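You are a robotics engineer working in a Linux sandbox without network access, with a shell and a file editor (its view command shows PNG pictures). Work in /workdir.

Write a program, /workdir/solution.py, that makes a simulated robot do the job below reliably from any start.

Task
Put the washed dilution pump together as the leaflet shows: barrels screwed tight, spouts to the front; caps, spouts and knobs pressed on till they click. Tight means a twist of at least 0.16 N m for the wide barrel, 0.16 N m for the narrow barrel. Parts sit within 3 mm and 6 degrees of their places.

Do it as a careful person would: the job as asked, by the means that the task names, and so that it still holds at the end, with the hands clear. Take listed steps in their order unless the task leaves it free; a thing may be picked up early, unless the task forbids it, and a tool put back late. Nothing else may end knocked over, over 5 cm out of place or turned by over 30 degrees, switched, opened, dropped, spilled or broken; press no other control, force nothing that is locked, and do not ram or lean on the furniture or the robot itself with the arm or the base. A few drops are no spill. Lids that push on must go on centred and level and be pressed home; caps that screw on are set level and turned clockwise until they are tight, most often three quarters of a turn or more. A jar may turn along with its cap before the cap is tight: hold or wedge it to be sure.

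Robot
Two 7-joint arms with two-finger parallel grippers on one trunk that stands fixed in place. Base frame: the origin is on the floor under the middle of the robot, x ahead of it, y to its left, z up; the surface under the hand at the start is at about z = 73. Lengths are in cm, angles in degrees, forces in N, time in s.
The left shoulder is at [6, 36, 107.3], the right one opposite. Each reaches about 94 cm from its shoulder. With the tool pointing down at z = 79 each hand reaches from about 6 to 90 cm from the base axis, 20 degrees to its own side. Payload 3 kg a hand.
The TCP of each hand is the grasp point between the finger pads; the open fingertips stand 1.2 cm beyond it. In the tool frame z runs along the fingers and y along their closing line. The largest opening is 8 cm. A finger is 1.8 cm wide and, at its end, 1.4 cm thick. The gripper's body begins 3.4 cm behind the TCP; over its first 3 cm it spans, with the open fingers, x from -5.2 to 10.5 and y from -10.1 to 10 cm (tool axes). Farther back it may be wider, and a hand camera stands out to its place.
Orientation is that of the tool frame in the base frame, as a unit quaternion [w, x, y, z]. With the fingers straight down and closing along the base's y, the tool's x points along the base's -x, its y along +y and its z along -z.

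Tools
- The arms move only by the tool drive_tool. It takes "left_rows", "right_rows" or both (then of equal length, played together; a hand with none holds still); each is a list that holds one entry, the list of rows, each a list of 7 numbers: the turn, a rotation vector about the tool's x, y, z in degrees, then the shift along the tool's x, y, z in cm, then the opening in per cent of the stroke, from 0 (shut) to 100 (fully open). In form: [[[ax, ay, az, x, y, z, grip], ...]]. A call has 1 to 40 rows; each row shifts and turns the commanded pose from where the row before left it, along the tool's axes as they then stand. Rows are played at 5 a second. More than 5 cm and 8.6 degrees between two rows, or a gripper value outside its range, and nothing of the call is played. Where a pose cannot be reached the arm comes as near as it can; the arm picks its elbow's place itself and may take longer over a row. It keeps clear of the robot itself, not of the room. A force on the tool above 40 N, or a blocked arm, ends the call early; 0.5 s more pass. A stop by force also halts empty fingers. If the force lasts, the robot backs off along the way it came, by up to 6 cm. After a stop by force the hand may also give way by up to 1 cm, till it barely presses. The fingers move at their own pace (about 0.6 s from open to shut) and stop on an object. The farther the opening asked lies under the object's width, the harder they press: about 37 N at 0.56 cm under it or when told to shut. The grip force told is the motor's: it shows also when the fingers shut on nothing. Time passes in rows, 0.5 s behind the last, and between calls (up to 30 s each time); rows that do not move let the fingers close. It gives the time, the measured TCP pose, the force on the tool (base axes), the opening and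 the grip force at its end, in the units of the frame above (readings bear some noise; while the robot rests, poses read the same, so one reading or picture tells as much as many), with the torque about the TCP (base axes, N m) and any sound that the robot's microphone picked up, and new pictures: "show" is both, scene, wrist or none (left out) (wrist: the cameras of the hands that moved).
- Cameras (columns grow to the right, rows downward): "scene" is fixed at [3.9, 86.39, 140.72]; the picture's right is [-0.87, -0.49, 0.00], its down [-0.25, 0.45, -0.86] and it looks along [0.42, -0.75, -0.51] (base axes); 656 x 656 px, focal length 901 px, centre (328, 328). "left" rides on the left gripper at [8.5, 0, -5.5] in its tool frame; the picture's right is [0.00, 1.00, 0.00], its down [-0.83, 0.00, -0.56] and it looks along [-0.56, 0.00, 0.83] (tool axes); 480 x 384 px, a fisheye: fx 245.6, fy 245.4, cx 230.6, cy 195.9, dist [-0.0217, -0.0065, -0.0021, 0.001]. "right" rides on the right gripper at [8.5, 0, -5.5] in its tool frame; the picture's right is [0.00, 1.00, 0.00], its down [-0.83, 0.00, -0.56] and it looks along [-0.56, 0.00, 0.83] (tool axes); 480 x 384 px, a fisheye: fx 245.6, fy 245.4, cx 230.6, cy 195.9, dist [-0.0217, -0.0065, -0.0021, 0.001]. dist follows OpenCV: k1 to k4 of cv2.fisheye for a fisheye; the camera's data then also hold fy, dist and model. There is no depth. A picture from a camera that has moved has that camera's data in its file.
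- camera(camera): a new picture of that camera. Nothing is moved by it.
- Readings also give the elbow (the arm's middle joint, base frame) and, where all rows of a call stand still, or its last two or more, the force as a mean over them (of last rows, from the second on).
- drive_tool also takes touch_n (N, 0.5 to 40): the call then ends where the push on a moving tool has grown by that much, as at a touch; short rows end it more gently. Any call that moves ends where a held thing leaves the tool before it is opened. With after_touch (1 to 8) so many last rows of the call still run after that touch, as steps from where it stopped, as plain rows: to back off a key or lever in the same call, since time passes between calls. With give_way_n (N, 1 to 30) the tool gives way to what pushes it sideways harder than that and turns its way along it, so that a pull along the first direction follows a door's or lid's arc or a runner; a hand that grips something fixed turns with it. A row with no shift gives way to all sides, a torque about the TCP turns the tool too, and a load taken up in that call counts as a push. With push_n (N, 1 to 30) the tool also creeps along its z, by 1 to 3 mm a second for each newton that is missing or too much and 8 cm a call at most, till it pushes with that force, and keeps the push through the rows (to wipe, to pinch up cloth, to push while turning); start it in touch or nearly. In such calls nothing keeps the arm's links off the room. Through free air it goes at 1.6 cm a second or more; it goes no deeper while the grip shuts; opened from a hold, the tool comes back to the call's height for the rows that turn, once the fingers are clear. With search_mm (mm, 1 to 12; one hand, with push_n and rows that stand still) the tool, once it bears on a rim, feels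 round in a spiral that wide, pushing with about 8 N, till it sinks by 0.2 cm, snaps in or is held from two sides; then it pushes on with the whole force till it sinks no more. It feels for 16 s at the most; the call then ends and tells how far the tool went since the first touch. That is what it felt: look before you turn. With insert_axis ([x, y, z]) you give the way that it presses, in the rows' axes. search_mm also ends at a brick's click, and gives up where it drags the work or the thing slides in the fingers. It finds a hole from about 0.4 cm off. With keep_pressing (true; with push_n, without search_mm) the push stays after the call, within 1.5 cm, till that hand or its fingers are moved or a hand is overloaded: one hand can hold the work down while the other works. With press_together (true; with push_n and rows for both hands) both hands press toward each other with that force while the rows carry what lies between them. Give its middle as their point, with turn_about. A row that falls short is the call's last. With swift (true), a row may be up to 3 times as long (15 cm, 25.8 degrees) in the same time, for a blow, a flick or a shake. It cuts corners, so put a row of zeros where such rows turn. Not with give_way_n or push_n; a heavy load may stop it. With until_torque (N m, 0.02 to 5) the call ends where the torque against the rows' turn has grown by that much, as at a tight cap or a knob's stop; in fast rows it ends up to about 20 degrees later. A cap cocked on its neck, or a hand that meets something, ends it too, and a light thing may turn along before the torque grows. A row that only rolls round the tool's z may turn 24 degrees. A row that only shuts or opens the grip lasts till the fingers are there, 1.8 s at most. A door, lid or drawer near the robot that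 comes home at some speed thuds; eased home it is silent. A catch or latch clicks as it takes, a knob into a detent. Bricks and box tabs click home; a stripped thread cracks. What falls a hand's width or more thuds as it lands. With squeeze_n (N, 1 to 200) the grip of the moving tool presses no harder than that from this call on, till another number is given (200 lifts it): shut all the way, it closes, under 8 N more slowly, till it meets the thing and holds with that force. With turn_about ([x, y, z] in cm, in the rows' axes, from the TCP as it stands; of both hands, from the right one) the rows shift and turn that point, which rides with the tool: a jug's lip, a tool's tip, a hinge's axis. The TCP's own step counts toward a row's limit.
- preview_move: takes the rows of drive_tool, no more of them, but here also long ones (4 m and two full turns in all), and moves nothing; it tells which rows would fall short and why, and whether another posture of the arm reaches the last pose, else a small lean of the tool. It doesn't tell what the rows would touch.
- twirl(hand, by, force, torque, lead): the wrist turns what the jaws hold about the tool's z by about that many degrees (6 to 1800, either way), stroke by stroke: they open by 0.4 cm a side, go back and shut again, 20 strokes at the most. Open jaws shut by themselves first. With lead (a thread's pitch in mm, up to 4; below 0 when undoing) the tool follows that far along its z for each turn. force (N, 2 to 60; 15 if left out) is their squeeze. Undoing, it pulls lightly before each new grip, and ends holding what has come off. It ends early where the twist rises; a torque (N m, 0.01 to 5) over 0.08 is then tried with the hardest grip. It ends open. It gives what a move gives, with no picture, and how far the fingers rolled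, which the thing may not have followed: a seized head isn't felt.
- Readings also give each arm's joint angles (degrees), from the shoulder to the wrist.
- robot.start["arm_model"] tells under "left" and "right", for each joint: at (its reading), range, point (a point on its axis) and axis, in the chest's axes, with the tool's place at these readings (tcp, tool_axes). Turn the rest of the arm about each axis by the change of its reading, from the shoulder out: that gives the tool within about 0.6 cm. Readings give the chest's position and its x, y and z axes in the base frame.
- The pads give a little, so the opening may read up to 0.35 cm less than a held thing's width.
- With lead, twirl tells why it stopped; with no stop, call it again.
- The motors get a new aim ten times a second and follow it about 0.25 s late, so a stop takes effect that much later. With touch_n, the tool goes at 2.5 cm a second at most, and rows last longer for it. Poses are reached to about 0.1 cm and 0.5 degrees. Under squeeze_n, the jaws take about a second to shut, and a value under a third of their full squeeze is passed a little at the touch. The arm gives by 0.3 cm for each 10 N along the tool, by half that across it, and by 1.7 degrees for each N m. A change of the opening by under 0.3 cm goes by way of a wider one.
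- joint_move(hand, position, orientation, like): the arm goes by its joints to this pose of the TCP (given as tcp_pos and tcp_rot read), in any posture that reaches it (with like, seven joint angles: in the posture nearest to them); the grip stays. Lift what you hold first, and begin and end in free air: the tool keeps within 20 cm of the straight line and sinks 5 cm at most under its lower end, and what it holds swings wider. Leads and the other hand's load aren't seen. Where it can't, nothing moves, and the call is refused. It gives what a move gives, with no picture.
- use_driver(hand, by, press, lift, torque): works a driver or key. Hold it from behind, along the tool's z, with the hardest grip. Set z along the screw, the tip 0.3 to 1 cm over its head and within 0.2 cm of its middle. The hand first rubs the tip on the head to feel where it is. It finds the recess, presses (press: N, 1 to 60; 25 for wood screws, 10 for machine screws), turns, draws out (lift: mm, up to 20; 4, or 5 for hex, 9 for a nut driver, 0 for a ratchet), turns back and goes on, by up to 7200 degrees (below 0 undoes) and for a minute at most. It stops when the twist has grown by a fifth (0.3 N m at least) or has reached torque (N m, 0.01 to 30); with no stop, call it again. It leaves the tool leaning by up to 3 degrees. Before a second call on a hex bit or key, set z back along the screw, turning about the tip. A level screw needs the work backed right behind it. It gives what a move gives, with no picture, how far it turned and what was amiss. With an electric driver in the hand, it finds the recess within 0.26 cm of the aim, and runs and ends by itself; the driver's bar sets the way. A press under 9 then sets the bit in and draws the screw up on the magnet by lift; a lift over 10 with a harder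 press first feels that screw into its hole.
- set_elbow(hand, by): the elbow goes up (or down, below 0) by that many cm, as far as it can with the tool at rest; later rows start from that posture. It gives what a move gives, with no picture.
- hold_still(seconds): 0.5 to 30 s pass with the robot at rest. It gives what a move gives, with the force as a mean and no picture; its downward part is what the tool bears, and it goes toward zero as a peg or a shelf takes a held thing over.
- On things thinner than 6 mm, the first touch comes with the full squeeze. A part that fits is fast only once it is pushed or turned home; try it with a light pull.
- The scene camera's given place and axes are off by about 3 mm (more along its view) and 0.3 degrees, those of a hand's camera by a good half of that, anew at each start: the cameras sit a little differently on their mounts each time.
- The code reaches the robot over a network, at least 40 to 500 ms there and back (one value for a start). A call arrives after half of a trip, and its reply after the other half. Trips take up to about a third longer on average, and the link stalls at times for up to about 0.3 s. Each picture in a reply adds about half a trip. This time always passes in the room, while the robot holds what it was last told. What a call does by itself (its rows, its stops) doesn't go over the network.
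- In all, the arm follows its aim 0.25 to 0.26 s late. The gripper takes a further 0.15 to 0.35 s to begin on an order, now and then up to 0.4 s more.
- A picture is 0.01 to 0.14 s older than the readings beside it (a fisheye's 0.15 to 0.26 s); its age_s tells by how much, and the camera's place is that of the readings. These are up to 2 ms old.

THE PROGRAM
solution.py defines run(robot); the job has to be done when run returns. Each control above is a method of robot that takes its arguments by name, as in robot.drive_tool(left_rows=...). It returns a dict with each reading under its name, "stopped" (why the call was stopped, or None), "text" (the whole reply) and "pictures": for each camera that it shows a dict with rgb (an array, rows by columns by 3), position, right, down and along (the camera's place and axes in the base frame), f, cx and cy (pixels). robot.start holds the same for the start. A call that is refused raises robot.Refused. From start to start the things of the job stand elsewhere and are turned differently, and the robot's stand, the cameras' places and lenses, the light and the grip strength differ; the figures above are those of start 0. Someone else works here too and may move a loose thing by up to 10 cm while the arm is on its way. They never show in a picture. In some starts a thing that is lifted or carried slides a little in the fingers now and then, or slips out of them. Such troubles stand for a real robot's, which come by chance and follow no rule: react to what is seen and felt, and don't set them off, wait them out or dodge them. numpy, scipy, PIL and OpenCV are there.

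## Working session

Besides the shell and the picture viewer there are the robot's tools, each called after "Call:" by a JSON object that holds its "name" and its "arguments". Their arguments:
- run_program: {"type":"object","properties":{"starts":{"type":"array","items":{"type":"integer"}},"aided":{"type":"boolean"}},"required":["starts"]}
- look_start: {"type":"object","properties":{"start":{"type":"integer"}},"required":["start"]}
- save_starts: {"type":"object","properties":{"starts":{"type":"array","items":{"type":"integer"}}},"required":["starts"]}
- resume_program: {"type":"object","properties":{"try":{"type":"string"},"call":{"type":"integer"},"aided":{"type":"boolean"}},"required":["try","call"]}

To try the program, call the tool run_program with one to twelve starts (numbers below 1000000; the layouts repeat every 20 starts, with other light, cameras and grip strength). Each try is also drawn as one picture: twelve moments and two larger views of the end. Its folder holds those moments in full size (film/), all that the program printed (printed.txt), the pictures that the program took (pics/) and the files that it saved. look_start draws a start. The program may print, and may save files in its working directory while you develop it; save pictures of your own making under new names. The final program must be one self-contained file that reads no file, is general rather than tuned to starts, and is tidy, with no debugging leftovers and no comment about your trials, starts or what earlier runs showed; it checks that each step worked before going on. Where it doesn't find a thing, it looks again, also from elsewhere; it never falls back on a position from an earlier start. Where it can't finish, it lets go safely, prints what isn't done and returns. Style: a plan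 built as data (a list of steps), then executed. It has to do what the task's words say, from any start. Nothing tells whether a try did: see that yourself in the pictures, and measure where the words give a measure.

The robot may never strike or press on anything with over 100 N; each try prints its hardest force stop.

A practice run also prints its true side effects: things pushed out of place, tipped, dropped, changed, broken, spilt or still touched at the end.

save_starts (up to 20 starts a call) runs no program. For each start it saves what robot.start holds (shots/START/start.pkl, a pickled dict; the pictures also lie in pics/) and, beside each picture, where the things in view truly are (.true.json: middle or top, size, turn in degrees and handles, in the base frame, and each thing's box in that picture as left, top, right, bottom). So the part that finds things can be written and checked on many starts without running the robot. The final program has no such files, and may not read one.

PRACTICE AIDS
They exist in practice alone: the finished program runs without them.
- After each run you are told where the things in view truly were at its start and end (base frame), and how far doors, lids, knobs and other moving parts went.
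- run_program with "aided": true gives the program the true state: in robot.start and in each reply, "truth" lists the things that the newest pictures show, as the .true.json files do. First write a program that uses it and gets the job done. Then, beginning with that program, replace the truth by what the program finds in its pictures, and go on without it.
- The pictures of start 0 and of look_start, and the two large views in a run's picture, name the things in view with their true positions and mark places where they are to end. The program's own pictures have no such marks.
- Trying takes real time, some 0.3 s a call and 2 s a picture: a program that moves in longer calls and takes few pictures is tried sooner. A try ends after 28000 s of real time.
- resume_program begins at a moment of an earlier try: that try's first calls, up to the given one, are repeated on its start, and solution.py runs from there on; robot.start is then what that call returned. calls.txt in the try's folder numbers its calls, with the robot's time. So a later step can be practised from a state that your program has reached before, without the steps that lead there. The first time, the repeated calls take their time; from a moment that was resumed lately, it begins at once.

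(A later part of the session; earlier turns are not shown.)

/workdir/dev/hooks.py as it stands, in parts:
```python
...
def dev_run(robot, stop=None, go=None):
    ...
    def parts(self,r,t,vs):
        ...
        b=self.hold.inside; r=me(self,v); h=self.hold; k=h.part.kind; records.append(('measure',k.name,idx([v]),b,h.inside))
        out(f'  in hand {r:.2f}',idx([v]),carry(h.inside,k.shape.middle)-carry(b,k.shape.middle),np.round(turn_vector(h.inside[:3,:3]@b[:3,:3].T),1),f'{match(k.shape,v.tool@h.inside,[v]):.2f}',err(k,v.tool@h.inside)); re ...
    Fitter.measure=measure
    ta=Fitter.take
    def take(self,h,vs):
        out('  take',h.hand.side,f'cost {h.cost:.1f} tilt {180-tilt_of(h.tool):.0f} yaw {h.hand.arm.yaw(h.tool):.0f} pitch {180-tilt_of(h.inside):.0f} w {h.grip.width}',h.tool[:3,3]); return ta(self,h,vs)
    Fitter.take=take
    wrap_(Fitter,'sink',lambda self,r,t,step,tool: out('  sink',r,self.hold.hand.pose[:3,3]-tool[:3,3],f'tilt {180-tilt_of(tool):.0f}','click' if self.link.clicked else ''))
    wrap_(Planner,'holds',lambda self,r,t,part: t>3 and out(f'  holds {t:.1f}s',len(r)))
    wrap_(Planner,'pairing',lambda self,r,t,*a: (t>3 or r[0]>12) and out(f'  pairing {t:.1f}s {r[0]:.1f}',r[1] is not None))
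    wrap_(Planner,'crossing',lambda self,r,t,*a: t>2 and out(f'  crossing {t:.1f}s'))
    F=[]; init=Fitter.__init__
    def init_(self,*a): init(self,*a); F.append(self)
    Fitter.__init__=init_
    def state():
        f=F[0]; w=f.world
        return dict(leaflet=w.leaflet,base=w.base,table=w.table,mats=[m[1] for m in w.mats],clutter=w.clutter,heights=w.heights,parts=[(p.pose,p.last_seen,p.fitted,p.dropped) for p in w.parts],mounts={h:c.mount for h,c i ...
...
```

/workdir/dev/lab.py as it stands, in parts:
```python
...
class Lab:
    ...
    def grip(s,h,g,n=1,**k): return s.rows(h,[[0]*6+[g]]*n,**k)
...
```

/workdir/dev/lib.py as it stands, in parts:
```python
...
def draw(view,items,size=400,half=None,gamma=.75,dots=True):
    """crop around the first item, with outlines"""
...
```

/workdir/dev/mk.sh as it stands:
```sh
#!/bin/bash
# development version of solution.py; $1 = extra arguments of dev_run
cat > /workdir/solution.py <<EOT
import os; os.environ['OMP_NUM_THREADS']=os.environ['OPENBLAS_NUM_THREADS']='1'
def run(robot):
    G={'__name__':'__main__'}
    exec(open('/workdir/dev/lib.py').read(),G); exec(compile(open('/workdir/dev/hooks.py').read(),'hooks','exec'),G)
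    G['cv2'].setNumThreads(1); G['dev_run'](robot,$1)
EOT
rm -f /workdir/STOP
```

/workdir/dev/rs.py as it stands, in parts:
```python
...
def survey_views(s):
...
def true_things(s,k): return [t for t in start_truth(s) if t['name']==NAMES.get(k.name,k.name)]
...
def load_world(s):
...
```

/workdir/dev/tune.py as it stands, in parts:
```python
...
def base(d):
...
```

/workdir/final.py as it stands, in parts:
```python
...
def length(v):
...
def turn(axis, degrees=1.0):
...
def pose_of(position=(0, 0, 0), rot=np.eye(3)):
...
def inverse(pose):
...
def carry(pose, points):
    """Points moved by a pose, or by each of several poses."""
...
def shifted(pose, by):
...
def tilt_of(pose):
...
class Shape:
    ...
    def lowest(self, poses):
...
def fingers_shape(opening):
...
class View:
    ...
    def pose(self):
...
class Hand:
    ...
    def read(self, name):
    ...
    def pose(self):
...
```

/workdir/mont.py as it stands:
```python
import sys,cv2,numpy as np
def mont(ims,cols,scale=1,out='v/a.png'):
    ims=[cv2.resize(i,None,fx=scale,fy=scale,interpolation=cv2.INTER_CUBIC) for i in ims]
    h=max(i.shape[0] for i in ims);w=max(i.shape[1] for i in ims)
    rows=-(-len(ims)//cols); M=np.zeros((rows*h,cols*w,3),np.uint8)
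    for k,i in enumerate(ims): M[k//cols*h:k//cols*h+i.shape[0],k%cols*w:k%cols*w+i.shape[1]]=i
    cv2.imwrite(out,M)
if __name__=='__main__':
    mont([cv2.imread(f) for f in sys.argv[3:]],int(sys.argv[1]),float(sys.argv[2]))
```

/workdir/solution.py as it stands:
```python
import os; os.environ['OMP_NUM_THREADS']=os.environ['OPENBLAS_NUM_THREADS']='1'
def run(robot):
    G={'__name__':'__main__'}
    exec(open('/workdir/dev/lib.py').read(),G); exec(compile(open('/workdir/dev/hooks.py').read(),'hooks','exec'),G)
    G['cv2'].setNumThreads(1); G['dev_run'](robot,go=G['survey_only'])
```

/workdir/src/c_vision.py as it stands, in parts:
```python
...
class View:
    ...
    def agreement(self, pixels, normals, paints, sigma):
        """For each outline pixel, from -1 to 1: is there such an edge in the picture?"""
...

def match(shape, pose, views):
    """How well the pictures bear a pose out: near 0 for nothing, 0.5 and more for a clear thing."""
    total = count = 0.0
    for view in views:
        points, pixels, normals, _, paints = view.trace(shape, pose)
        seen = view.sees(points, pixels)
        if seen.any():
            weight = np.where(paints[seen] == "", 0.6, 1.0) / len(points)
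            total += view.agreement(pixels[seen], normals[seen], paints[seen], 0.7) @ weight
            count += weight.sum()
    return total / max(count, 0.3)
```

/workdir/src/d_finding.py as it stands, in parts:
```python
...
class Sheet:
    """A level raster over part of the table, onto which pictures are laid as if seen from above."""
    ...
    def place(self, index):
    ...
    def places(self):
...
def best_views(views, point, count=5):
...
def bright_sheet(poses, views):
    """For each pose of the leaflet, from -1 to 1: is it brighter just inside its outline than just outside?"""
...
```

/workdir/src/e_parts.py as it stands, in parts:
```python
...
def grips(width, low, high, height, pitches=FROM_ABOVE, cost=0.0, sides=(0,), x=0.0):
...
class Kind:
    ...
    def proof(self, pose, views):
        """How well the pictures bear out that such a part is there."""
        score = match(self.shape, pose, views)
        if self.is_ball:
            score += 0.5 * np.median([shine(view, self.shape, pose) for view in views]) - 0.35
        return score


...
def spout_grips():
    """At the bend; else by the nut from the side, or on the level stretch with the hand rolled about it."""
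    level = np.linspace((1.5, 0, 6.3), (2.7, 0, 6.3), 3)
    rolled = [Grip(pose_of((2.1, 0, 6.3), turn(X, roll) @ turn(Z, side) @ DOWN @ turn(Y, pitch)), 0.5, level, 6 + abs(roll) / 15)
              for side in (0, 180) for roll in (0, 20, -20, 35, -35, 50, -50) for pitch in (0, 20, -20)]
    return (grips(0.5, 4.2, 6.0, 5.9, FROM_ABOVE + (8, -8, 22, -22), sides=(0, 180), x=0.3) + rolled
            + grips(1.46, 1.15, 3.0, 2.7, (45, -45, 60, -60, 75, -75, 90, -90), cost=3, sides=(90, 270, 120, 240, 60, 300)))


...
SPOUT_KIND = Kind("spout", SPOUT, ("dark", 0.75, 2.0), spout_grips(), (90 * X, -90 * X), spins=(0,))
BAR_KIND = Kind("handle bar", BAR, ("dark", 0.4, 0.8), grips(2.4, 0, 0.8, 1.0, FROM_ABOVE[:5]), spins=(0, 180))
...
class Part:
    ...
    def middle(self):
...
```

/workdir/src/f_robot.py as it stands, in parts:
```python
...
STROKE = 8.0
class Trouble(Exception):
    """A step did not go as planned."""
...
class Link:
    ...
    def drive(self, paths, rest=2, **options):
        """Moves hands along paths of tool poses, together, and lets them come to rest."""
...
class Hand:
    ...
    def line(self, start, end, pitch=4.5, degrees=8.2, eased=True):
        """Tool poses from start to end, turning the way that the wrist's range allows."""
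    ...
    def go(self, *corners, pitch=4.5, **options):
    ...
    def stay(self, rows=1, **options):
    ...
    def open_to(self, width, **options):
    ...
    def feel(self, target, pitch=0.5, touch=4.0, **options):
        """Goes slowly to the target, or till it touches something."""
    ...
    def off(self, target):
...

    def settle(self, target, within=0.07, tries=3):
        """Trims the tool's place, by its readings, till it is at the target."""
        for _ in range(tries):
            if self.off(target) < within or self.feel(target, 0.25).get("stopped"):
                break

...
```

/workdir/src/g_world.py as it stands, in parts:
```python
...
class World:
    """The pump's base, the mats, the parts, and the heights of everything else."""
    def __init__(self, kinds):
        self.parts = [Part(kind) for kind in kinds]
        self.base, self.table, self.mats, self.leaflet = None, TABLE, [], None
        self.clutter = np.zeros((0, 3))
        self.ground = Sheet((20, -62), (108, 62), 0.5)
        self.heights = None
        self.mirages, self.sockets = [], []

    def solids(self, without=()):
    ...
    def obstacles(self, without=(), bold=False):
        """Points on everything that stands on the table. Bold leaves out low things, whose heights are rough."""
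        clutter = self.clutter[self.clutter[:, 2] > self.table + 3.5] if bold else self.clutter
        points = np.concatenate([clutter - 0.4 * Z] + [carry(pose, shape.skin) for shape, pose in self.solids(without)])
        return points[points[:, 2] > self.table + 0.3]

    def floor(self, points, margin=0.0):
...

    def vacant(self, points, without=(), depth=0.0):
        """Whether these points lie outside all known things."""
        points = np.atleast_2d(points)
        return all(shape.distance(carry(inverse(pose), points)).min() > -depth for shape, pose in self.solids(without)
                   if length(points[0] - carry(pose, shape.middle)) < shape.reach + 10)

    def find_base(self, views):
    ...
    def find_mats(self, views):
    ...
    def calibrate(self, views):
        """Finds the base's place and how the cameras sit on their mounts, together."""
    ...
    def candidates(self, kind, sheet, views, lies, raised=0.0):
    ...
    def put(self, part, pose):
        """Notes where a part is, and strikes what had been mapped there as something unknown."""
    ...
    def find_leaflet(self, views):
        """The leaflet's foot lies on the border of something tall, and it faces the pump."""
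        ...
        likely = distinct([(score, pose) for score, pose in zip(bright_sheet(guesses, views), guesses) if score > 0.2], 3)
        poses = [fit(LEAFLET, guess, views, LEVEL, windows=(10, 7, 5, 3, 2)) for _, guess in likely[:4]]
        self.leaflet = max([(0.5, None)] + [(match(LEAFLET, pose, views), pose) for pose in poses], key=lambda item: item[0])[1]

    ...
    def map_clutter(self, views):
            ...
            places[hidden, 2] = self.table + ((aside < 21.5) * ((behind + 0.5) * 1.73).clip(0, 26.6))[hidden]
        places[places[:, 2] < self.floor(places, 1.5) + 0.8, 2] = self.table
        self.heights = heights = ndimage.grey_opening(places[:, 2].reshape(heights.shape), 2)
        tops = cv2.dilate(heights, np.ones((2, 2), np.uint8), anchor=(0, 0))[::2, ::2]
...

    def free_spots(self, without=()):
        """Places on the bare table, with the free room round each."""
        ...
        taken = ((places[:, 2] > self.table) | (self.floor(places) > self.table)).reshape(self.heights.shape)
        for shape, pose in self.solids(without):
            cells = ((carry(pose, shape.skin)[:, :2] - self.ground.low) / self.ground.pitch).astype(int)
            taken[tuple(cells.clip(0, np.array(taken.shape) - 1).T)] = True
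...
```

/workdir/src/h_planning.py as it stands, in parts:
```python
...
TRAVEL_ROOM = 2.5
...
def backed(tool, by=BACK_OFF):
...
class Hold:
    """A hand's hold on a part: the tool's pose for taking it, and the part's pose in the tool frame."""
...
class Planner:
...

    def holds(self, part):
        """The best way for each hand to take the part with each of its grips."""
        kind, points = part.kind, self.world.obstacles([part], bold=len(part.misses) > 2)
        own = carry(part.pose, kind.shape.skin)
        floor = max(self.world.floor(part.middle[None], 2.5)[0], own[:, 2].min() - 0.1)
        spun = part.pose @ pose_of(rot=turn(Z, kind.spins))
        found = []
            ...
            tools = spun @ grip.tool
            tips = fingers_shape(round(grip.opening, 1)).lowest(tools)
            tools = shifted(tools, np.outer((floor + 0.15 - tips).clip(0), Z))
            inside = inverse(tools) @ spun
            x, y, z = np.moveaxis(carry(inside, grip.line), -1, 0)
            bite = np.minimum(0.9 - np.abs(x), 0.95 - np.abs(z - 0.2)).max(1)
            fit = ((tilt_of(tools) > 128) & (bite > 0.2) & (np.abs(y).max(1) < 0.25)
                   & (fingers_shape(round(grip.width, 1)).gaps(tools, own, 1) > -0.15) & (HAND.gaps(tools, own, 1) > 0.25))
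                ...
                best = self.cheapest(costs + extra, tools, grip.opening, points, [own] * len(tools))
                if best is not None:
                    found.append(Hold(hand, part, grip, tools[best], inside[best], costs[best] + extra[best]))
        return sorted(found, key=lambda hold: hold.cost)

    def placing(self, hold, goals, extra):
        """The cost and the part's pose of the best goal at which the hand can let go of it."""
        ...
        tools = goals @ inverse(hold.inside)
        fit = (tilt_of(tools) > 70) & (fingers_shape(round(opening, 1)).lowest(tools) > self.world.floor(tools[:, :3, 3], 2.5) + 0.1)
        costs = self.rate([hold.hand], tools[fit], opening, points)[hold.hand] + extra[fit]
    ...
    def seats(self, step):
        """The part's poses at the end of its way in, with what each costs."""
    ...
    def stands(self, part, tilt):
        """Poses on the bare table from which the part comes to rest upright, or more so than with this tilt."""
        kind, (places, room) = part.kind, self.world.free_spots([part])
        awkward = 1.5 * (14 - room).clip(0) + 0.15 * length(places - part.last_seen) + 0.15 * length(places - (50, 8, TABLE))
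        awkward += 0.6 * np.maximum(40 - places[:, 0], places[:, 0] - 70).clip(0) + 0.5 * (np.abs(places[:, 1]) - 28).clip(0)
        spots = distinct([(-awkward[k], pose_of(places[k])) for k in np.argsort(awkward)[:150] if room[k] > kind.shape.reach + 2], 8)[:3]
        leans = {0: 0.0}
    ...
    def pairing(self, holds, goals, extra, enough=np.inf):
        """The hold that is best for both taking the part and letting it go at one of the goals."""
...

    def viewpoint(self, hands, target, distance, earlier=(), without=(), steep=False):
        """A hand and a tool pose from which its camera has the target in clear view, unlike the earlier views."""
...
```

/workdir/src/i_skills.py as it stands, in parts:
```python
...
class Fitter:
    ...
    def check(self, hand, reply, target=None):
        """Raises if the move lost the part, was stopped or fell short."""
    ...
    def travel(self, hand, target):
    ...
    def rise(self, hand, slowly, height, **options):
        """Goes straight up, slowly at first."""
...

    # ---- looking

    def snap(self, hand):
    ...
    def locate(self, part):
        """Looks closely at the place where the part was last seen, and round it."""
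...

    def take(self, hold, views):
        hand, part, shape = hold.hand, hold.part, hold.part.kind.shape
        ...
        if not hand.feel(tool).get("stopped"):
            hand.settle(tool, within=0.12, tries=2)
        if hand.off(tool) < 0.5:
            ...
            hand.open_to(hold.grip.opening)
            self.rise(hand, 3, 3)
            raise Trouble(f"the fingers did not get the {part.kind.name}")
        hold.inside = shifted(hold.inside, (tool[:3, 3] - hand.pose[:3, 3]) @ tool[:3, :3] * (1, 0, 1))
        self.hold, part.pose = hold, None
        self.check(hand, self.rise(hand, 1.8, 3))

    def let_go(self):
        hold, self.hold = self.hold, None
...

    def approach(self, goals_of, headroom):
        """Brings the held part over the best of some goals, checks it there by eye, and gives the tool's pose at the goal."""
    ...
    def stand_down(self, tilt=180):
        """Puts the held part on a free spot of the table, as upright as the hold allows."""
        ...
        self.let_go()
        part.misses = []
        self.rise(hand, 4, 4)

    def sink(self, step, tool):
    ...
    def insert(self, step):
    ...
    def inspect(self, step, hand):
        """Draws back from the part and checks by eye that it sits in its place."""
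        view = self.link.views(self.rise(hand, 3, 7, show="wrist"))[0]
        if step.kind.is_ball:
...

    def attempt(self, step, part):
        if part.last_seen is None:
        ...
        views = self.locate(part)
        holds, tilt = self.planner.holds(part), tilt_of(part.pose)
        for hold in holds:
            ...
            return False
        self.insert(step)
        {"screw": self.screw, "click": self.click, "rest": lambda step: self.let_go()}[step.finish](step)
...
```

```bash
cd /workdir && cat dev/lib.py dev/rs.py t.py ts.py
```

```text
import glob, pickle, sys, time, os
for _f in sorted(glob.glob('/workdir/src/[a-y]_*.py')): exec(compile(open(_f).read(),_f,'exec'))
np.set_printoptions(precision=2,suppress=True,linewidth=170)
def rundir(run): return sorted(glob.glob(f'/workdir/runs/{run}*'))[0]
def load(run): return pickle.load(open(rundir(run)+'/shots.pkl','rb'))
def tool_of(r,h):
    q=r[h+'_tcp_rot']; return pose_of(r[h+'_tcp_pos'],Rotation.from_quat([*q[1:],q[0]]).as_matrix())
def views_of(S,cams=None,names=('left','right')):
    cams={} if cams is None else cams; out=[]
    for r in S:
        for n,p in r['pictures'].items():
            if n in names:
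                c=cams.setdefault(n,Camera(p)); v=View(c,p,tool_of(r,n),r[n+'_opening']); v.name=n; v.truth=r.get('truth'); v.clock=r.get('clock'); out.append(v)
    return out
def draw(view,items,size=400,half=None,gamma=.75,dots=True):
    """crop around the first item, with outlines"""
    tr=[view.trace(s,p) for s,p in items]
    px=tr[0][1]; c=(px.min(0)+px.max(0))/2; half=half or (px.max(0)-px.min(0)).max()*.62+4; k=size/(2*half)
    M=np.array([[k,0,size/2-k*c[0]],[0,k,size/2-k*c[1]]])
    im=cv2.warpAffine(view.pixels[...,::-1].copy(),M,(size,size),flags=cv2.INTER_CUBIC); im=(255*(im/255.)**gamma).astype(np.uint8)
    for t in tr if dots else []:
        for u,pt,s in zip(t[1],t[4],view.sees(t[0],t[1])):
            q=M@[*u,1]
            if s and np.abs(q).max()<1e4: cv2.circle(im,(int(q[0]*16),int(q[1]*16)),18,(0,255,0) if pt else (255,0,255),-1,cv2.LINE_AA,4)
    return im
sys.path.insert(0,'/workdir')
from mont import mont
from tr import truth as start_truth

class Spy:
    """records the robot's replies for offline work"""
    def __init__(s,robot,verbose=False):
        s._r=robot; s.start=robot.start; s.Refused=robot.Refused; s.shots=[robot.start]; s.last=dict(robot.start); s.verbose=verbose; s.truth={}; s.calls=open('spy.txt','w',buffering=1); s.n=0; s.t0=time.time(); s.note(robot.start)
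    def note(s,r):
        seen={}
        for t in r.get('truth') or []:
            k=seen.get(t['name'],0); seen[t['name']]=k+1; s.truth[t['name']+('2' if k else '')]=t
    def __getattr__(s,name):
        f=getattr(s._r,name)
        def call(**k):
            s.n+=1
            try: r=f(**k)
            except s.Refused as e:
                print(s.n,name,'REFUSED',e,file=s.calls); raise
            s.last.update({a:b for a,b in r.items() if b is not None}); s.note(r)
            if r.get('pictures'): s.shots.append(dict(s.last,pictures=r['pictures'],truth=r.get('truth')))
            hs=[h for h in('left','right') if h+'_rows' in k or k.get('hand')==h]
            extra=[l for l in r['text'].split('\n') if l and not l.startswith(('clock','left','right','chest','stops so'))]
            o={a:(len(b[0]) if a.endswith('_rows') else b) for a,b in k.items() if a not in('hand',)}
            L=s.last
            line=f"{s.n} t{L['clock']} [{time.time()-s.t0:.0f}] {name} {o} "+' '.join(f"{h[0]} {L[h+'_tcp_pos']} F{L[h+'_ft_force']} T{L[h+'_ft_torque']} o{L[h+'_opening']} g{L[h+'_grip_force']}" for h in hs if name!='preview_move')+' '+' | '.join(extra)
            print(line,file=s.calls)
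            return r
        return call
    def say(s,*a): print('##',*a,file=s.calls)
    def save(s): pickle.dump(s.shots,open('shots.pkl','wb'))
# restore a run's state offline
import sys; sys.path.insert(0,'/workdir/dev')
from sv import *
class Fake:
    Refused=Exception
    def __init__(s,st): s.start=st
def restore(run,k=-1):
    S=load(run); states,records=pickle.load(open(rundir(run)+'/states.pkl','rb')); st=states[k]
    F=Fitter(Fake(S[0]),PLAN); W=F.world
    W.leaflet=st.get('leaflet'); W.base,W.table,W.clutter,W.heights=st['base'],st['table'],st['clutter'],st['heights']; W.mats=[(MAT,m) for m in st['mats']]
    for p,(a,b,c,d) in zip(W.parts,st['parts']): p.pose,p.last_seen,p.fitted,p.dropped=a,b,c,d
    cams=F.link.cameras
    for h,m in st['mounts'].items():
        cams[h]=Camera(S[0]['pictures'][h]); cams[h].correct(m)
    def V(idx): return [views_of([S[i]],cams,(h,))[0] for i,h in idx]
    return F,W,F.planner,S,V,states,records
def topmap(W,low,high,k=20,out='v/a.png',extra=()):
    im=np.zeros((int((high[0]-low[0])*k),int((high[1]-low[1])*k),3),np.uint8)
    def px(p): return (int((high[1]-p[1])*k),int((high[0]-p[0])*k))
    for p in W.clutter[np.argsort(W.clutter[:,2])]:
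        c=int(np.clip((p[2]-W.table)*20+50,0,255)); cv2.circle(im,px(p),int(k*.45),(0,c//2,c),-1)
        if k>=20: cv2.putText(im,f'{p[2]-W.table:.0f}',(px(p)[0]-6,px(p)[1]+4),0,.35,(255,255,255))
    for s,P in W.solids()+W.mats+list(extra):
        for p in carry(P,s.skin): cv2.circle(im,px(p),1,(0,255,0),-1)
    cv2.imwrite(out,im)
SURVEYS={**{s:'014' for s in (1,3,4,6,7,10,11,12)},**{s:'015' for s in (13,15,16,17,18,19)},5:'013',0:'010',2:'010',8:'010'}
def survey_views(s):
    S=load(f'{SURVEYS[s]}_start{s}'); cams={}
    return S,views_of(S,cams)[2:14]
def true_things(s,k): return [t for t in start_truth(s) if t['name']==NAMES.get(k.name,k.name)]
def save_world(W,f): pickle.dump((W.base,W.table,[m[1] for m in W.mats],W.clutter,W.heights,[p.pose for p in W.parts],W.leaflet),open(f,'wb'))
def load_world(s):
    S=load(f'{SURVEYS[s]}_start{s}'); F=Fitter(Fake(S[0]),PLAN); W=F.world
    W.base,W.table,m,W.clutter,W.heights,poses,W.leaflet=pickle.load(open(f'v/w{s}.pkl','rb')); W.mats=[(MAT,a) for a in m]
    for p,q in zip(W.parts,poses):
        if q is not None: W.put(p,q)
    return F,W,F.planner
from dev.rs import *
cv2.setNumThreads(1)
only=os.environ.get('ONLY')
for s in map(int,sys.argv[1:]):
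    F,W,P=load_world(s)
    for p in W.parts:
        T=true_things(s,p.kind); T=min(T,key=lambda t:length(t['centre']-p.middle))
        if length(T['centre']-p.middle)>1.5 or abs(T['tilt']-tilt_of(p.pose))>12 and not p.kind.is_ball:
            R=turn(Z,T['yaw'])@turn(Y,T['tilt'])
            if p.kind is BAR_KIND: R=turn(Z,T['yaw'])
            W.put(p,pose_of(np.array(T['centre'])-R@p.kind.shape.middle,R))
    for step in PLAN:
        p=min([p for p in W.parts if p.kind is step.kind and not p.fitted],key=lambda p:length(p.middle-(W.base@step.home)[:3,3]+(0,-20*np.sign(step.place[1])*W.base[1,1],0)))
        if not only or p.kind.name in only:
            t=time.time(); holds=P.holds(p); c,hold=P.pairing(holds,*P.seats(step))
            d=P.pairing(holds,*P.stands(p,tilt_of(p.pose)),c-14) if c>18 and p.kind is not SPOUT_KIND else (0,None)
            H=d[1] or hold; txt=''
            if H:
                g=P.placing(H,*(P.stands(p,tilt_of(p.pose)) if d[1] else P.seats(step)))[1]; T=g@inverse(H.inside)
                txt=f'{H.hand.side} pick {H.cost:.1f} tilt {180-tilt_of(H.tool):.0f} w{H.grip.width} x{H.grip.tool[0,3]} | put tilt {180-tilt_of(T):.0f} {tilt_of(g):.0f}'
            if c>12 or only: print(s,p.kind.name,np.round(p.middle),f'T{tilt_of(p.pose):.0f}',len(holds),f'{c:.1f}','STAGE %.1f'%d[0] if d[1] else '',txt,f'| {time.time()-t:.0f}s',flush=True)
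        p.pose,p.fitted=W.base@step.home,True
from dev.rs import *
cv2.setNumThreads(1)
tt={}
c0=World.candidates
def cand(self,k,*a,**kw):
    t=time.time(); r=c0(self,k,*a,**kw); tt[k.name]=tt.get(k.name,0)+time.time()-t; return r
World.candidates=cand
for s in map(int,sys.argv[1:]):
    S,vs=survey_views(s); W=World([st.kind for st in PLAN]); t=time.time(); tt.clear()
    W.survey(vs); save_world(W,f'v/w{s}.pkl'); bad=[]
    for p in W.parts:
        if p.pose is None: bad.append(p.kind.name+' LOST'); continue
        T=min(true_things(s,p.kind),key=lambda t:length(t['centre']-p.middle)); e=p.middle-T['centre']
        if length(e)>(.6 if p.kind.shape is not SPOUT else .9) or (abs(tilt_of(p.pose)-T['tilt'])>12 and not p.kind.is_ball): bad.append(f"{p.kind.name} {np.round(e,1)} tilt {tilt_of(p.pose):.0f}/{T['tilt']}")
    print(s,f'{time.time()-t:.0f}s',{k:round(v) for k,v in tt.items() if v>5},len(W.mats),len(W.clutter),W.leaflet is not None and np.round(W.leaflet[:3,3]),bad,flush=True)
    topmap(W,(20,-60),(108,62),4,f'v/m{s}.png')
```

```bash
cd /workdir && cp -r src /tmp/src_bak1 && python3 - <<'P'
import re
def sub(f,a,b,n=1):
    s=open(f).read(); assert s.count(a)>=1,(f,a); open(f,'w').write(s.replace(a,b) if n==0 else s.replace(a,b,n))
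# leaflet: lateral rescan
sub('src/g_world.py','''        poses = [fit(LEAFLET, guess, views, LEVEL, windows=(10, 7, 5, 3, 2)) for _, guess in likely[:4]]
''','''        poses = []
        for _, guess in likely[:4]:
            slid = fit(LEAFLET, guess, views, LEVEL, windows=(10, 7, 5)) @ pose_of(np.outer(np.arange(-16, 16.1, 0.5), Y))
            poses.append(fit(LEAFLET, slid[bright_sheet(slid, views).argmax()], views, LEVEL, windows=(7, 5, 3, 2)))
''')
sub('src/g_world.py','''        places[places[:, 2] < self.floor(places, 1.5) + 0.8, 2] = self.table
''','''        known = np.concatenate([carry(pose, shape.skin) for shape, pose in self.solids()])
        shaded = (self.floor(places, 1.5) > self.table) | (cKDTree(known[:, :2]).query(places[:, :2])[0] < 2.5)
        places[places[:, 2] < self.table + np.where(shaded, 5, 0.8), 2] = self.table
''')
sub('src/g_world.py','''        """Points on everything that stands on the table. Bold leaves out low things, whose heights are rough."""
        clutter = self.clutter[self.clutter[:, 2] > self.table + 3.5] if bold else self.clutter
        points = np.concatenate([clutter - 0.4 * Z] + [carry(pose, shape.skin) for shape, pose in self.solids(without)])
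        return points[points[:, 2] > self.table + 0.3]
''','''        """Points on everything that stands on the table. The map of unknown things errs large; bold trims it."""
        clutter = self.core if bold else self.clutter
        points = np.concatenate([clutter - 0.4 * Z] + [carry(pose, shape.skin) for shape, pose in self.solids(without)])
        return points[points[:, 2] > self.table + 0.3]
''')
s=open('src/g_world.py').read()
a=s.index("        self.heights = heights = ndimage.grey_opening"); b=s.index("    def free_spots")
s=s[:a]+'''        self.heights = ndimage.grey_opening(places[:, 2].reshape(heights.shape), 2)
        self.clutter = self.surface(self.heights)
        self.core = self.surface(ndimage.grey_erosion(np.where(self.heights > self.table + 3.5, self.heights, self.table), 5))

    def surface(self, heights):
        tops = cv2.dilate(heights, np.ones((2, 2), np.uint8), anchor=(0, 0))[::2, ::2]
        feet = cv2.erode(tops, np.ones((3, 3), np.uint8))
        return np.array([(*self.ground.place(2 * cell + 0.5), z) for cell in np.argwhere(tops > self.table + 0.5)
                         for z in np.arange(tops[tuple(cell)], feet[tuple(cell)] - 0.1, -1.5)]).reshape(-1, 3)

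'''+s[b:]
s=s.replace("        self.clutter = np.zeros((0, 3))\n","        self.clutter = self.core = np.zeros((0, 3))\n")
s=s.replace('''    def vacant(self''','''    def over_floor(self, shape, poses):
        points = carry(poses, shape.skin)
        return (points[..., 2] - self.floor(points, 0.3)).min(-1)

    def vacant(self''')
open('src/g_world.py','w').write(s)
sub('dev/rs.py',"    for p,q in zip(W.parts,poses):","    W.core=W.surface(ndimage.grey_erosion(np.where(W.heights>W.table+3.5,W.heights,W.table),5))\n    for p,q in zip(W.parts,poses):")
sub('dev/rs.py',"    cams=F.link.cameras\n","    cams=F.link.cameras; W.core=W.surface(ndimage.grey_erosion(np.where(W.heights>W.table+3.5,W.heights,W.table),5))\n")
P
(OMP_NUM_THREADS=1 python3 ts.py 0 1 2 3 4 5 6 7 8 > o1.txt 2>&1 &) ; OMP_NUM_THREADS=1 python3 ts.py 17 10 11 12 13 15 16 18 19 > o2.txt 2>&1; sleep 15; cat o1.txt o2.txt
```

```text
0 35s {} 2 8431 [ 86. -13.  73.] ['knob [-0.1 -0.1 -0. ] tilt 1/180']
1 35s {} 2 9019 [87. -6. 73.] ['knob [-0.1  0.1 -0.1] tilt 2/180']
2 35s {} 2 5895 [93. -1. 73.] ['wide plunger [ 0.8 -0.1  0.1] tilt 1/15']
3 33s {} 2 8093 [97. -7. 73.] []
4 35s {} 2 8601 [ 87. -10.  73.] ['small ball [  9.1 -14.4  -0.3] tilt 0/0', 'orange cage [-0.3 -0.1  0.4] tilt 3/108']
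5 37s {} 2 9294 [84. -3. 73.] []
6 33s {} 2 10101 [ 85. -16.  73.] ['small ball [0.1 0.1 0.7] tilt 0/0']
7 33s {} 2 9067 [89. -7. 73.] []
8 32s {} 2 8180 [ 86. -11.  73.] ['blue cage [0.  0.1 0.3] tilt 3/128', 'orange cap [-0.1  0.2 -0. ] tilt 9/24']
17 34s {} 2 7688 [96. -6. 73.] ['orange cap [-0.1  0.1 -0.1] tilt 7/22', 'handle bar [10.8 17.7 -1.8] tilt 12/0']
10 36s {} 2 7604 [85.  2. 73.] ['wide plunger [ 1.  -0.   0.4] tilt 3/23', 'knob [ 0.1  0.  -0.1] tilt 4/83']
11 36s {} 2 8248 [87. -6. 73.] []
12 35s {} 2 9368 [84. -5. 73.] []
13 39s {} 2 8568 [92. -6. 73.] []
15 34s {} 2 8837 [ 92. -15.  73.] ['blue cage [ 0.2  0.  -0.1] tilt 4/58']
16 32s {} 2 7844 [96. -6. 73.] []
18 31s {} 2 8381 [50. 14. 73.] ['wide plunger [0.  0.8 0.2] tilt 2/17', 'knob [ 0.   0.  -0.1] tilt 2/180', 'knob [ 0.1 -0.  -0.2] tilt 6/149']
19 31s {} 2 8518 [92. -4. 73.] ['orange cap [-0.1 -0.  -0. ] tilt 8/23']
```

```bash
cd /workdir && cat > t2.py <<'P'
from dev.rs import *
s=17
S,vs=survey_views(s); F,W,P=load_world(s)
print([t for t in start_truth(s) if 'bar' in t['name'] and 'barrel' not in t['name']], W.parts[12].pose, W.leaflet)
T=true_things(s,BAR_KIND)[0]; pose=pose_of(np.array(T['centre'])-.4*Z,turn(Z,T['yaw']))
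near=best_views(vs,pose[:3,3])
ims=[draw(v,[(BAR,pose)],half=70) for v in near[:3]]+[draw(v,[(BAR,W.parts[12].pose)],half=70) for v in best_views(vs,W.parts[12].middle)[:3]]
mont(ims,3,1,out='v/a.png')
print(BAR_KIND.proof(fit(BAR,pose,near),near),BAR_KIND.proof(W.parts[12].pose,best_views(vs,W.parts[12].middle)))
P
OMP_NUM_THREADS=1 python3 t2.py
```

```text
[{'name': 'handle bar', 'centre': [83.4, -25.6, 75.2], 'size': [15.0, 2.4, 0.8], 'yaw': 178.0, 'tilt': 0, 'foot_top_z': [74.8, 75.6], 'box': [514, 424, 525, 438]}] [[-0.03  0.98 -0.2  94.33]
 [-1.   -0.03  0.02 -7.95]
 [ 0.02  0.2   0.98 73.05]
 [ 0.    0.    0.    1.  ]] [[ 1.    0.02  0.   95.71]
 [-0.02  1.   -0.   -6.41]
 [-0.    0.    1.   73.11]
 [ 0.    0.    0.    1.  ]]
0.4261591866571653 0.39935654681157123
```

View /workdir/v/a.png

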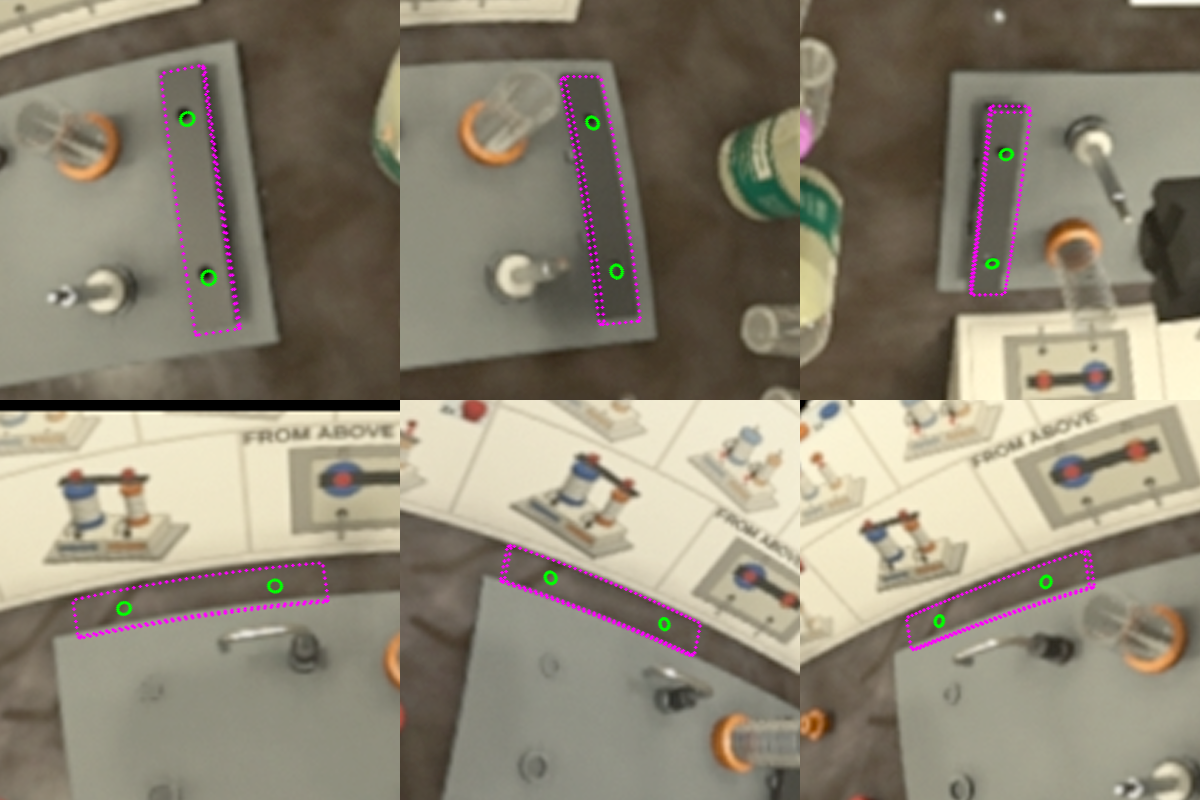

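```bash
cd /workdir && python3 - <<'P'
def sub(f,a,b):
    s=open(f).read(); assert s.count(a)>=1,(f,a); open(f,'w').write(s.replace(a,b,1))
sub('src/c_vision.py','''def match(shape, pose, views):''','''def match(shape, pose, views, plain=0.6):''')
sub('src/c_vision.py','''            weight = np.where(paints[seen] == "", 0.6, 1.0) / len(points)
            total += view.agreement(pixels[seen], normals[seen], paints[seen], 0.7) @ weight
            count += weight.sum()
    return total / max(count, 0.3)''','''            weight = np.where(paints[seen] == "", plain, 1.0) / len(points)
            total += view.agreement(pixels[seen], normals[seen], paints[seen], 0.7) @ weight
            count += weight.sum()
    return total / max(count, plain / 2)''')
sub('src/e_parts.py','''        score = match(self.shape, pose, views)
''','''        score = match(self.shape, pose, views, 0.2 if self.shape is BAR else 0.6)
''')
P
cat > t2.py <<'P'
from dev.rs import *
for s in (17,3,16,0,4,6,2,8):
    S,vs=survey_views(s); W=World([st.kind for st in PLAN]); W.find_base(vs); W.calibrate(vs); W.find_mats(vs); W.find_leaflet(vs)
    T=true_things(s,BAR_KIND)[0]
    print(s,[(round(sc,2),round(length(carry(p,BAR.middle)-T['centre']),1)) for sc,p in W.candidates(BAR_KIND,Sheet(*WORK_AREA),vs,[0*Z])])
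P
OMP_NUM_THREADS=1 python3 t2.py
```

```text
17 [(np.float64(0.46), np.float64(0.0)), (np.float64(0.33), np.float64(79.0)), (np.float64(0.32), np.float64(20.8)), (np.float64(0.29), np.float64(22.3)), (np.float64(0.29), np.float64(19.0))]
3 [(np.float64(0.51), np.float64(0.1)), (np.float64(0.32), np.float64(22.5)), (np.float64(0.28), np.float64(0.7)), (np.float64(0.27), np.float64(2.3)), (np.float64(0.23), np.float64(2.8))]
16 [(np.float64(0.54), np.float64(0.1)), (np.float64(0.35), np.float64(79.1)), (np.float64(0.34), np.float64(32.1)), (np.float64(0.25), np.float64(0.9)), (np.float64(0.24), np.float64(50.1)), (np.float64(0.18), np.float64(2.0))]
0 [(np.float64(0.74), np.float64(0.1)), (np.float64(0.35), np.float64(76.9)), (np.float64(0.3), np.float64(74.6)), (np.float64(0.26), np.float64(48.6)), (np.float64(0.23), np.float64(54.0)), (np.float64(0.2), np.float64(2.0))]
4 [(np.float64(0.69), np.float64(0.1)), (np.float64(0.69), np.float64(0.1)), (np.float64(0.35), np.float64(77.2)), (np.float64(0.31), np.float64(56.2)), (np.float64(0.31), np.float64(52.6)), (np.float64(0.27), np.float64(52.2))]
6 [(np.float64(0.65), np.float64(0.1)), (np.float64(0.31), np.float64(23.7)), (np.float64(0.29), np.float64(28.0)), (np.float64(0.29), np.float64(21.2)), (np.float64(0.28), np.float64(11.0)), (np.float64(0.27), np.float64(11.0))]
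2 [(np.float64(0.65), np.float64(0.1)), (np.float64(0.28), np.float64(44.6)), (np.float64(0.27), np.float64(52.7)), (np.float64(0.26), np.float64(50.6)), (np.float64(0.25), np.float64(52.9))]
8 [(np.float64(0.73), np.float64(0.1)), (np.float64(0.41), np.float64(53.4)), (np.float64(0.41), np.float64(53.4)), (np.float64(0.31), np.float64(3.6)), (np.float64(0.28), np.float64(50.7)), (np.float64(0.23), np.float64(50.0))]
```

```bash
cd /workdir && python3 - <<'P'
def sub(f,a,b):
    s=open(f).read(); assert s.count(a)>=1,(f,a); open(f,'w').write(s.replace(a,b,1))
f='src/h_planning.py'
sub(f,'''    def holds(self, part):
        """The best way for each hand to take the part with each of its grips."""
        kind, points = part.kind, self.world.obstacles([part], bold=len(part.misses) > 2)
        own = carry(part.pose, kind.shape.skin)
        floor = max(self.world.floor(part.middle[None], 2.5)[0], own[:, 2].min() - 0.1)
''','''    def holds(self, part, bold=False, without=()):
        """The best way for each hand to take the part with each of its grips."""
        kind, points = part.kind, self.world.obstacles([part, *without], bold)
        own = carry(part.pose, kind.shape.skin)
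''')
sub(f,'''            tips = fingers_shape(round(grip.opening, 1)).lowest(tools)
            tools = shifted(tools, np.outer((floor + 0.15 - tips).clip(0), Z))
''','''            fingers = fingers_shape(round(grip.opening, 1))
            spare = np.minimum(self.world.over_floor(fingers, tools), fingers.lowest(tools) - own[:, 2].min() + 0.1)
            tools = shifted(tools, np.outer((0.12 - spare).clip(0), Z))
''')
sub(f,"(bite > 0.2)","(bite > 0.15)")
sub(f,'''                if best is not None:
                    found.append(Hold(hand, part, grip, tools[best], inside[best], costs[best] + extra[best]))
''','''                if best is not None:
                    idle = 2.0 * (hand.off(self.parks[hand]) < 3)
                    found.append(Hold(hand, part, grip, tools[best], inside[best], costs[best] + extra[best] + idle))
''')
sub(f,'''(fingers_shape(round(opening, 1)).lowest(tools) > self.world.floor(tools[:, :3, 3], 2.5) + 0.1)''','''(self.world.over_floor(fingers_shape(round(opening, 1)), tools) > 0.1)''')
sub(f,'''    def viewpoint(''','''    def choose(self, step, part):
        """A hold on the part, and whether it serves the step at once; if not, the part is first stood somewhere better."""
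        for bold in (False, True):
            holds = self.holds(part, bold)
            cost, hold = self.pairing(holds, *self.seats(step)) if step else (np.inf, None)
            detour = self.pairing(holds, *self.stands(part, tilt_of(part.pose)), cost - 14)[1] if cost > 18 else None
            if hold or detour:
                return detour or hold, not detour
        return None, False

    def blocker(self, part):
        """A loose part that stands in the way of taking this one, and can itself be taken."""
        near = [other for other in self.world.parts if other.pose is not None and other is not part and not other.fitted
                and other.kind is not SPOUT_KIND and length(other.middle - part.middle) < 14]
        near.sort(key=lambda other: length(other.middle - part.middle) - other.kind.shape.height)
        for without in [[other] for other in near[:4]] + [near]:
            if self.holds(part, True, without):
                movable = next((other for other in without if self.choose(None, other)[0]), None)
                if movable:
                    return movable
        return None

    def viewpoint(''')
sub(f,'''        kind, (places, room) = part.kind, self.world.free_spots([part])
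''','''        kind, (places, room) = part.kind, self.world.free_spots()
''')
sub(f,"if room[k] > kind.shape.reach + 2], 8)[:3]","if room[k] > kind.shape.reach + 2], 8)[:3]")
sub('src/g_world.py','def free_spots(self, without=()):','def free_spots(self):')
sub('src/g_world.py','''        for shape, pose in self.solids(without):
            cells''','''        for shape, pose in self.solids():
            cells''')
sub('src/e_parts.py',"for pitch in (0, 20, -20)]","for pitch in (0, 20, -20, 40, -40)]")

f='src/i_skills.py'
sub(f,'''    # ---- looking
''','''    def withdraw(self, hand, height=1.0, **options):
        """Draws the open fingers back along their length, and goes up."""
        back = backed(hand.pose)
        path = [hand.line(hand.pose, back, 0.7, eased=False), hand.line(back, shifted(back, height * Z), 1.2)]
        return self.link.drive({hand: np.concatenate(path)}, **options)

    # ---- looking
''')
s=open(f).read()
a=s.index("    def take(self"); b=s.index("    def approach(")
s=s[:a]+'''    def hover(self, hold):
        """Brings the open hand over the part and gives the view from there."""
        hand, back = hold.hand, backed(hold.tool)
        top = carry(hold.part.pose, hold.part.kind.shape.hull)[:, 2].max()
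        hand.grip = 100 * hold.grip.opening / STROKE
        self.travel(hand, shifted(back, max(0, top + TRAVEL_ROOM + 0.2 - fingers_shape(STROKE).lowest(back)) * Z))
        return self.link.views(hand.stay(2, show="wrist"))[0]

    def grasp(self, hold, tool):
        hand = hold.hand
        if not hand.go(backed(tool), tool, pitch=0.5, touch_n=4).get("stopped"):
            hand.settle(tool)
        if hand.off(tool) < 0.5:
            hand.open_to(0)
        if hand.off(tool) > 0.5 or not -0.45 < hand.opening - hold.grip.width < 0.3:
            hand.open_to(hold.grip.opening)
            self.withdraw(hand)
            raise Trouble(f"the fingers did not get the {hold.part.kind.name}")
        hold.inside = shifted(hold.inside, (tool[:3, 3] - hand.pose[:3, 3]) @ tool[:3, :3] * (1, 0, 1))
        self.hold, hold.part.pose = hold, None

    def take(self, hold, views):
        part, shape = hold.part, hold.part.kind.shape
        part.misses.append(hold.tool)
        view = self.hover(hold)
        pose = fit(shape, part.pose, views + [view], (0.3, 0.3, 0.3, 3, 3, 3), windows=(4, 3, 2, 1.5))
        if part.kind.proof(pose, [view]) < 0.15:
            part.misses.pop()
            raise Trouble(f"the {part.kind.name} has been moved")
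        self.grasp(hold, shifted(hold.tool, (carry(pose, shape.middle) - part.middle) * (1, 1, 0)))
        self.check(hold.hand, self.rise(hold.hand, 1.8, 3))

    def let_go(self):
        hold, self.hold = self.hold, None
        hold.hand.open_to(hold.grip.opening, rows=2)
        self.world.put(hold.part, hold.hand.pose @ hold.inside)

'''+s[b:]
s=s.replace('''        part.misses = []
        self.rise(hand, 4, 4)
''','''        part.misses = []
        self.withdraw(hand, 2)
''')
s=s.replace('''            self.rise(hand, 3, 3)
            self.travel(hand, shifted(upright[0].tool, 5 * Z))
            hand.open_to(upright[0].grip.opening)
            hand.feel(upright[0].tool)
            hand.settle(upright[0].tool)
            hand.open_to(0)
''','''            self.withdraw(hand)
            self.hover(upright[0])
            self.grasp(upright[0], upright[0].tool)
''')
s=s.replace('''self.link.views(self.rise(hand, 3, 7, show="wrist"))[0]''','''self.link.views(self.withdraw(hand, 5, show="wrist"))[0]''')
a=s.index("        holds, tilt = self.planner.holds(part)"); b=s.index("        self.insert(step)")
s=s[:a]+'''        (hold, direct), tilt = self.planner.choose(step, part), tilt_of(part.pose)
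        if hold is None:
            self.make_room(part)
            return False
        self.take(hold, views)
        if not direct:
            self.stand_down(tilt)
            return False
'''+s[b:]
s=s.replace('''    def attempt(self''','''    def make_room(self, part):
        other = self.planner.blocker(part)
        if other is None:
            part.misses = []
            raise Trouble(f"there is no room to take the {part.kind.name}")
        views = self.locate(other)
        hold, tilt = self.planner.choose(None, other)[0], tilt_of(other.pose)
        if hold:
            self.take(hold, views)
            self.stand_down(tilt)

    def attempt(self''')
open(f,'w').write(s)
sub('src/f_robot.py','within=0.07, tries=3','within=0.12, tries=2')
P
cat > t.py <<'P'
from dev.rs import *
cv2.setNumThreads(1)
only=os.environ.get('ONLY')
for s in map(int,sys.argv[1:]):
    F,W,P=load_world(s)
    for p in W.parts:
        T=true_things(s,p.kind); T=min(T,key=lambda t:length(t['centre']-p.middle))
        if length(T['centre']-p.middle)>1.5 or abs(T['tilt']-tilt_of(p.pose))>12 and not p.kind.is_ball or p.kind.is_ball:
            R=turn(Z,T['yaw'])@turn(Y,T['tilt'])
            if p.kind is BAR_KIND: R=turn(Z,T['yaw'])
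            W.put(p,pose_of(np.array(T['centre'])-R@p.kind.shape.middle,R))
    for step in PLAN:
        p=min([p for p in W.parts if p.kind is step.kind and not p.fitted],key=lambda p:length(p.middle-(W.base@step.home)[:3,3]+(0,-20*np.sign(step.place[1])*W.base[1,1],0)))
        if not only or p.kind.name in only:
            t=time.time(); H,direct=P.choose(step,p); txt=''; c=99
            if H:
                c,g=P.placing(H,*(P.stands(p,tilt_of(p.pose)) if not direct else P.seats(step))); T=g@inverse(H.inside); c+=H.cost
                txt=f'{H.hand.side} pick {H.cost:.1f} tilt {180-tilt_of(H.tool):.0f} w{H.grip.width} x{H.grip.tool[0,3]} | put tilt {180-tilt_of(T):.0f} {tilt_of(g):.0f}'
            else:
                b=P.blocker(p); txt='NONE, blocker '+str(b and b.kind.name)
            if c>16 or only or not direct: print(s,p.kind.name,np.round(p.middle),f'T{tilt_of(p.pose):.0f}',f'{c:.1f}','STAGE' if H and not direct else '',txt,f'| {time.time()-t:.0f}s',flush=True)
        p.pose,p.fitted=W.base@step.home,True
P
export OMP_NUM_THREADS=1; python3 ts.py 17; (python3 t.py 0 1 2 3 4 5 6 7 8 > o1.txt 2>&1 &) ; python3 t.py 10 11 12 13 15 16 17 18 19 > o2.txt 2>&1; sleep 5; cat o1.txt o2.txt
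```

```text
17 34s {} 2 7607 [96. -6. 73.] ['orange cap [-0.1  0.1 -0.1] tilt 7/22']
0 knob [55. 42. 74.] T180 99.0  NONE, blocker None | 4s
1 knob [54. 43. 74.] T180 99.0  NONE, blocker None | 1s
3 spout [ 88. -10.  77.] T1 21.4  right pick 17.5 tilt 21 w0.5 x2.1 | put tilt 20 0 | 3s
3 knob [82. -5. 75.] T3 99.0  NONE, blocker None | 2s
4 orange cage [ 84. -15.  74.] T108 99.0  NONE, blocker None | 1s
6 orange cage [ 74. -23.  75.] T2 99.0  NONE, blocker narrow barrel | 3s
7 spout [ 83. -15.  77.] T2 19.3  right pick 15.3 tilt 21 w0.5 x2.1 | put tilt 20 0 | 3s
8 blue cage [49. 41. 74.] T128 43.4 STAGE left pick 23.7 tilt 27 w3.1 x0.0 | put tilt 17 88 | 2s
10 knob [51. 40. 74.] T83 99.0  NONE, blocker None | 1s
11 small ball [82. -2. 74.] T0 99.0  NONE, blocker None | 0s
16 spout [ 88. -10.  77.] T4 14.1 STAGE right pick 11.6 tilt 41 w0.5 x2.1 | put tilt 44 0 | 4s
17 large ball [57.  8. 74.] T0 99.0  NONE, blocker wide plunger | 1s
17 orange cage [90. 10. 74.] T3 99.0  NONE, blocker None | 3s
17 spout [ 89. -11.  77.] T2 14.5 STAGE right pick 11.9 tilt 27 w0.5 x2.1 | put tilt 28 0 | 4s
18 spout [ 75. -21.  77.] T4 4.4 STAGE right pick 0.1 tilt 4 w0.5 x0.3 | put tilt 0 0 | 7s
18 spout [57. 15. 77.] T4 5.0 STAGE right pick 0.8 tilt 4 w0.5 x0.3 | put tilt 0 0 | 6s
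18 knob [73.  2. 74.] T180 99.0  NONE, blocker None | 3s
18 knob [74.  5. 74.] T149 99.0  NONE, blocker None | 1s
```

```bash
cd /workdir && python3 - <<'P'
def sub(f,a,b):
    s=open(f).read(); assert s.count(a)>=1,(f,a); open(f,'w').write(s.replace(a,b,1))
sub('src/h_planning.py',"cost - 14)[1] if cost > 18 else None","cost - 14)[1] if cost > 18 and part.kind is not SPOUT_KIND else None")
sub('dev/hooks.py',"lambda self,r,t,part: t>3","lambda self,r,t,*a: t>3")
P
dev/mk.sh
```

```text
(no output)
```

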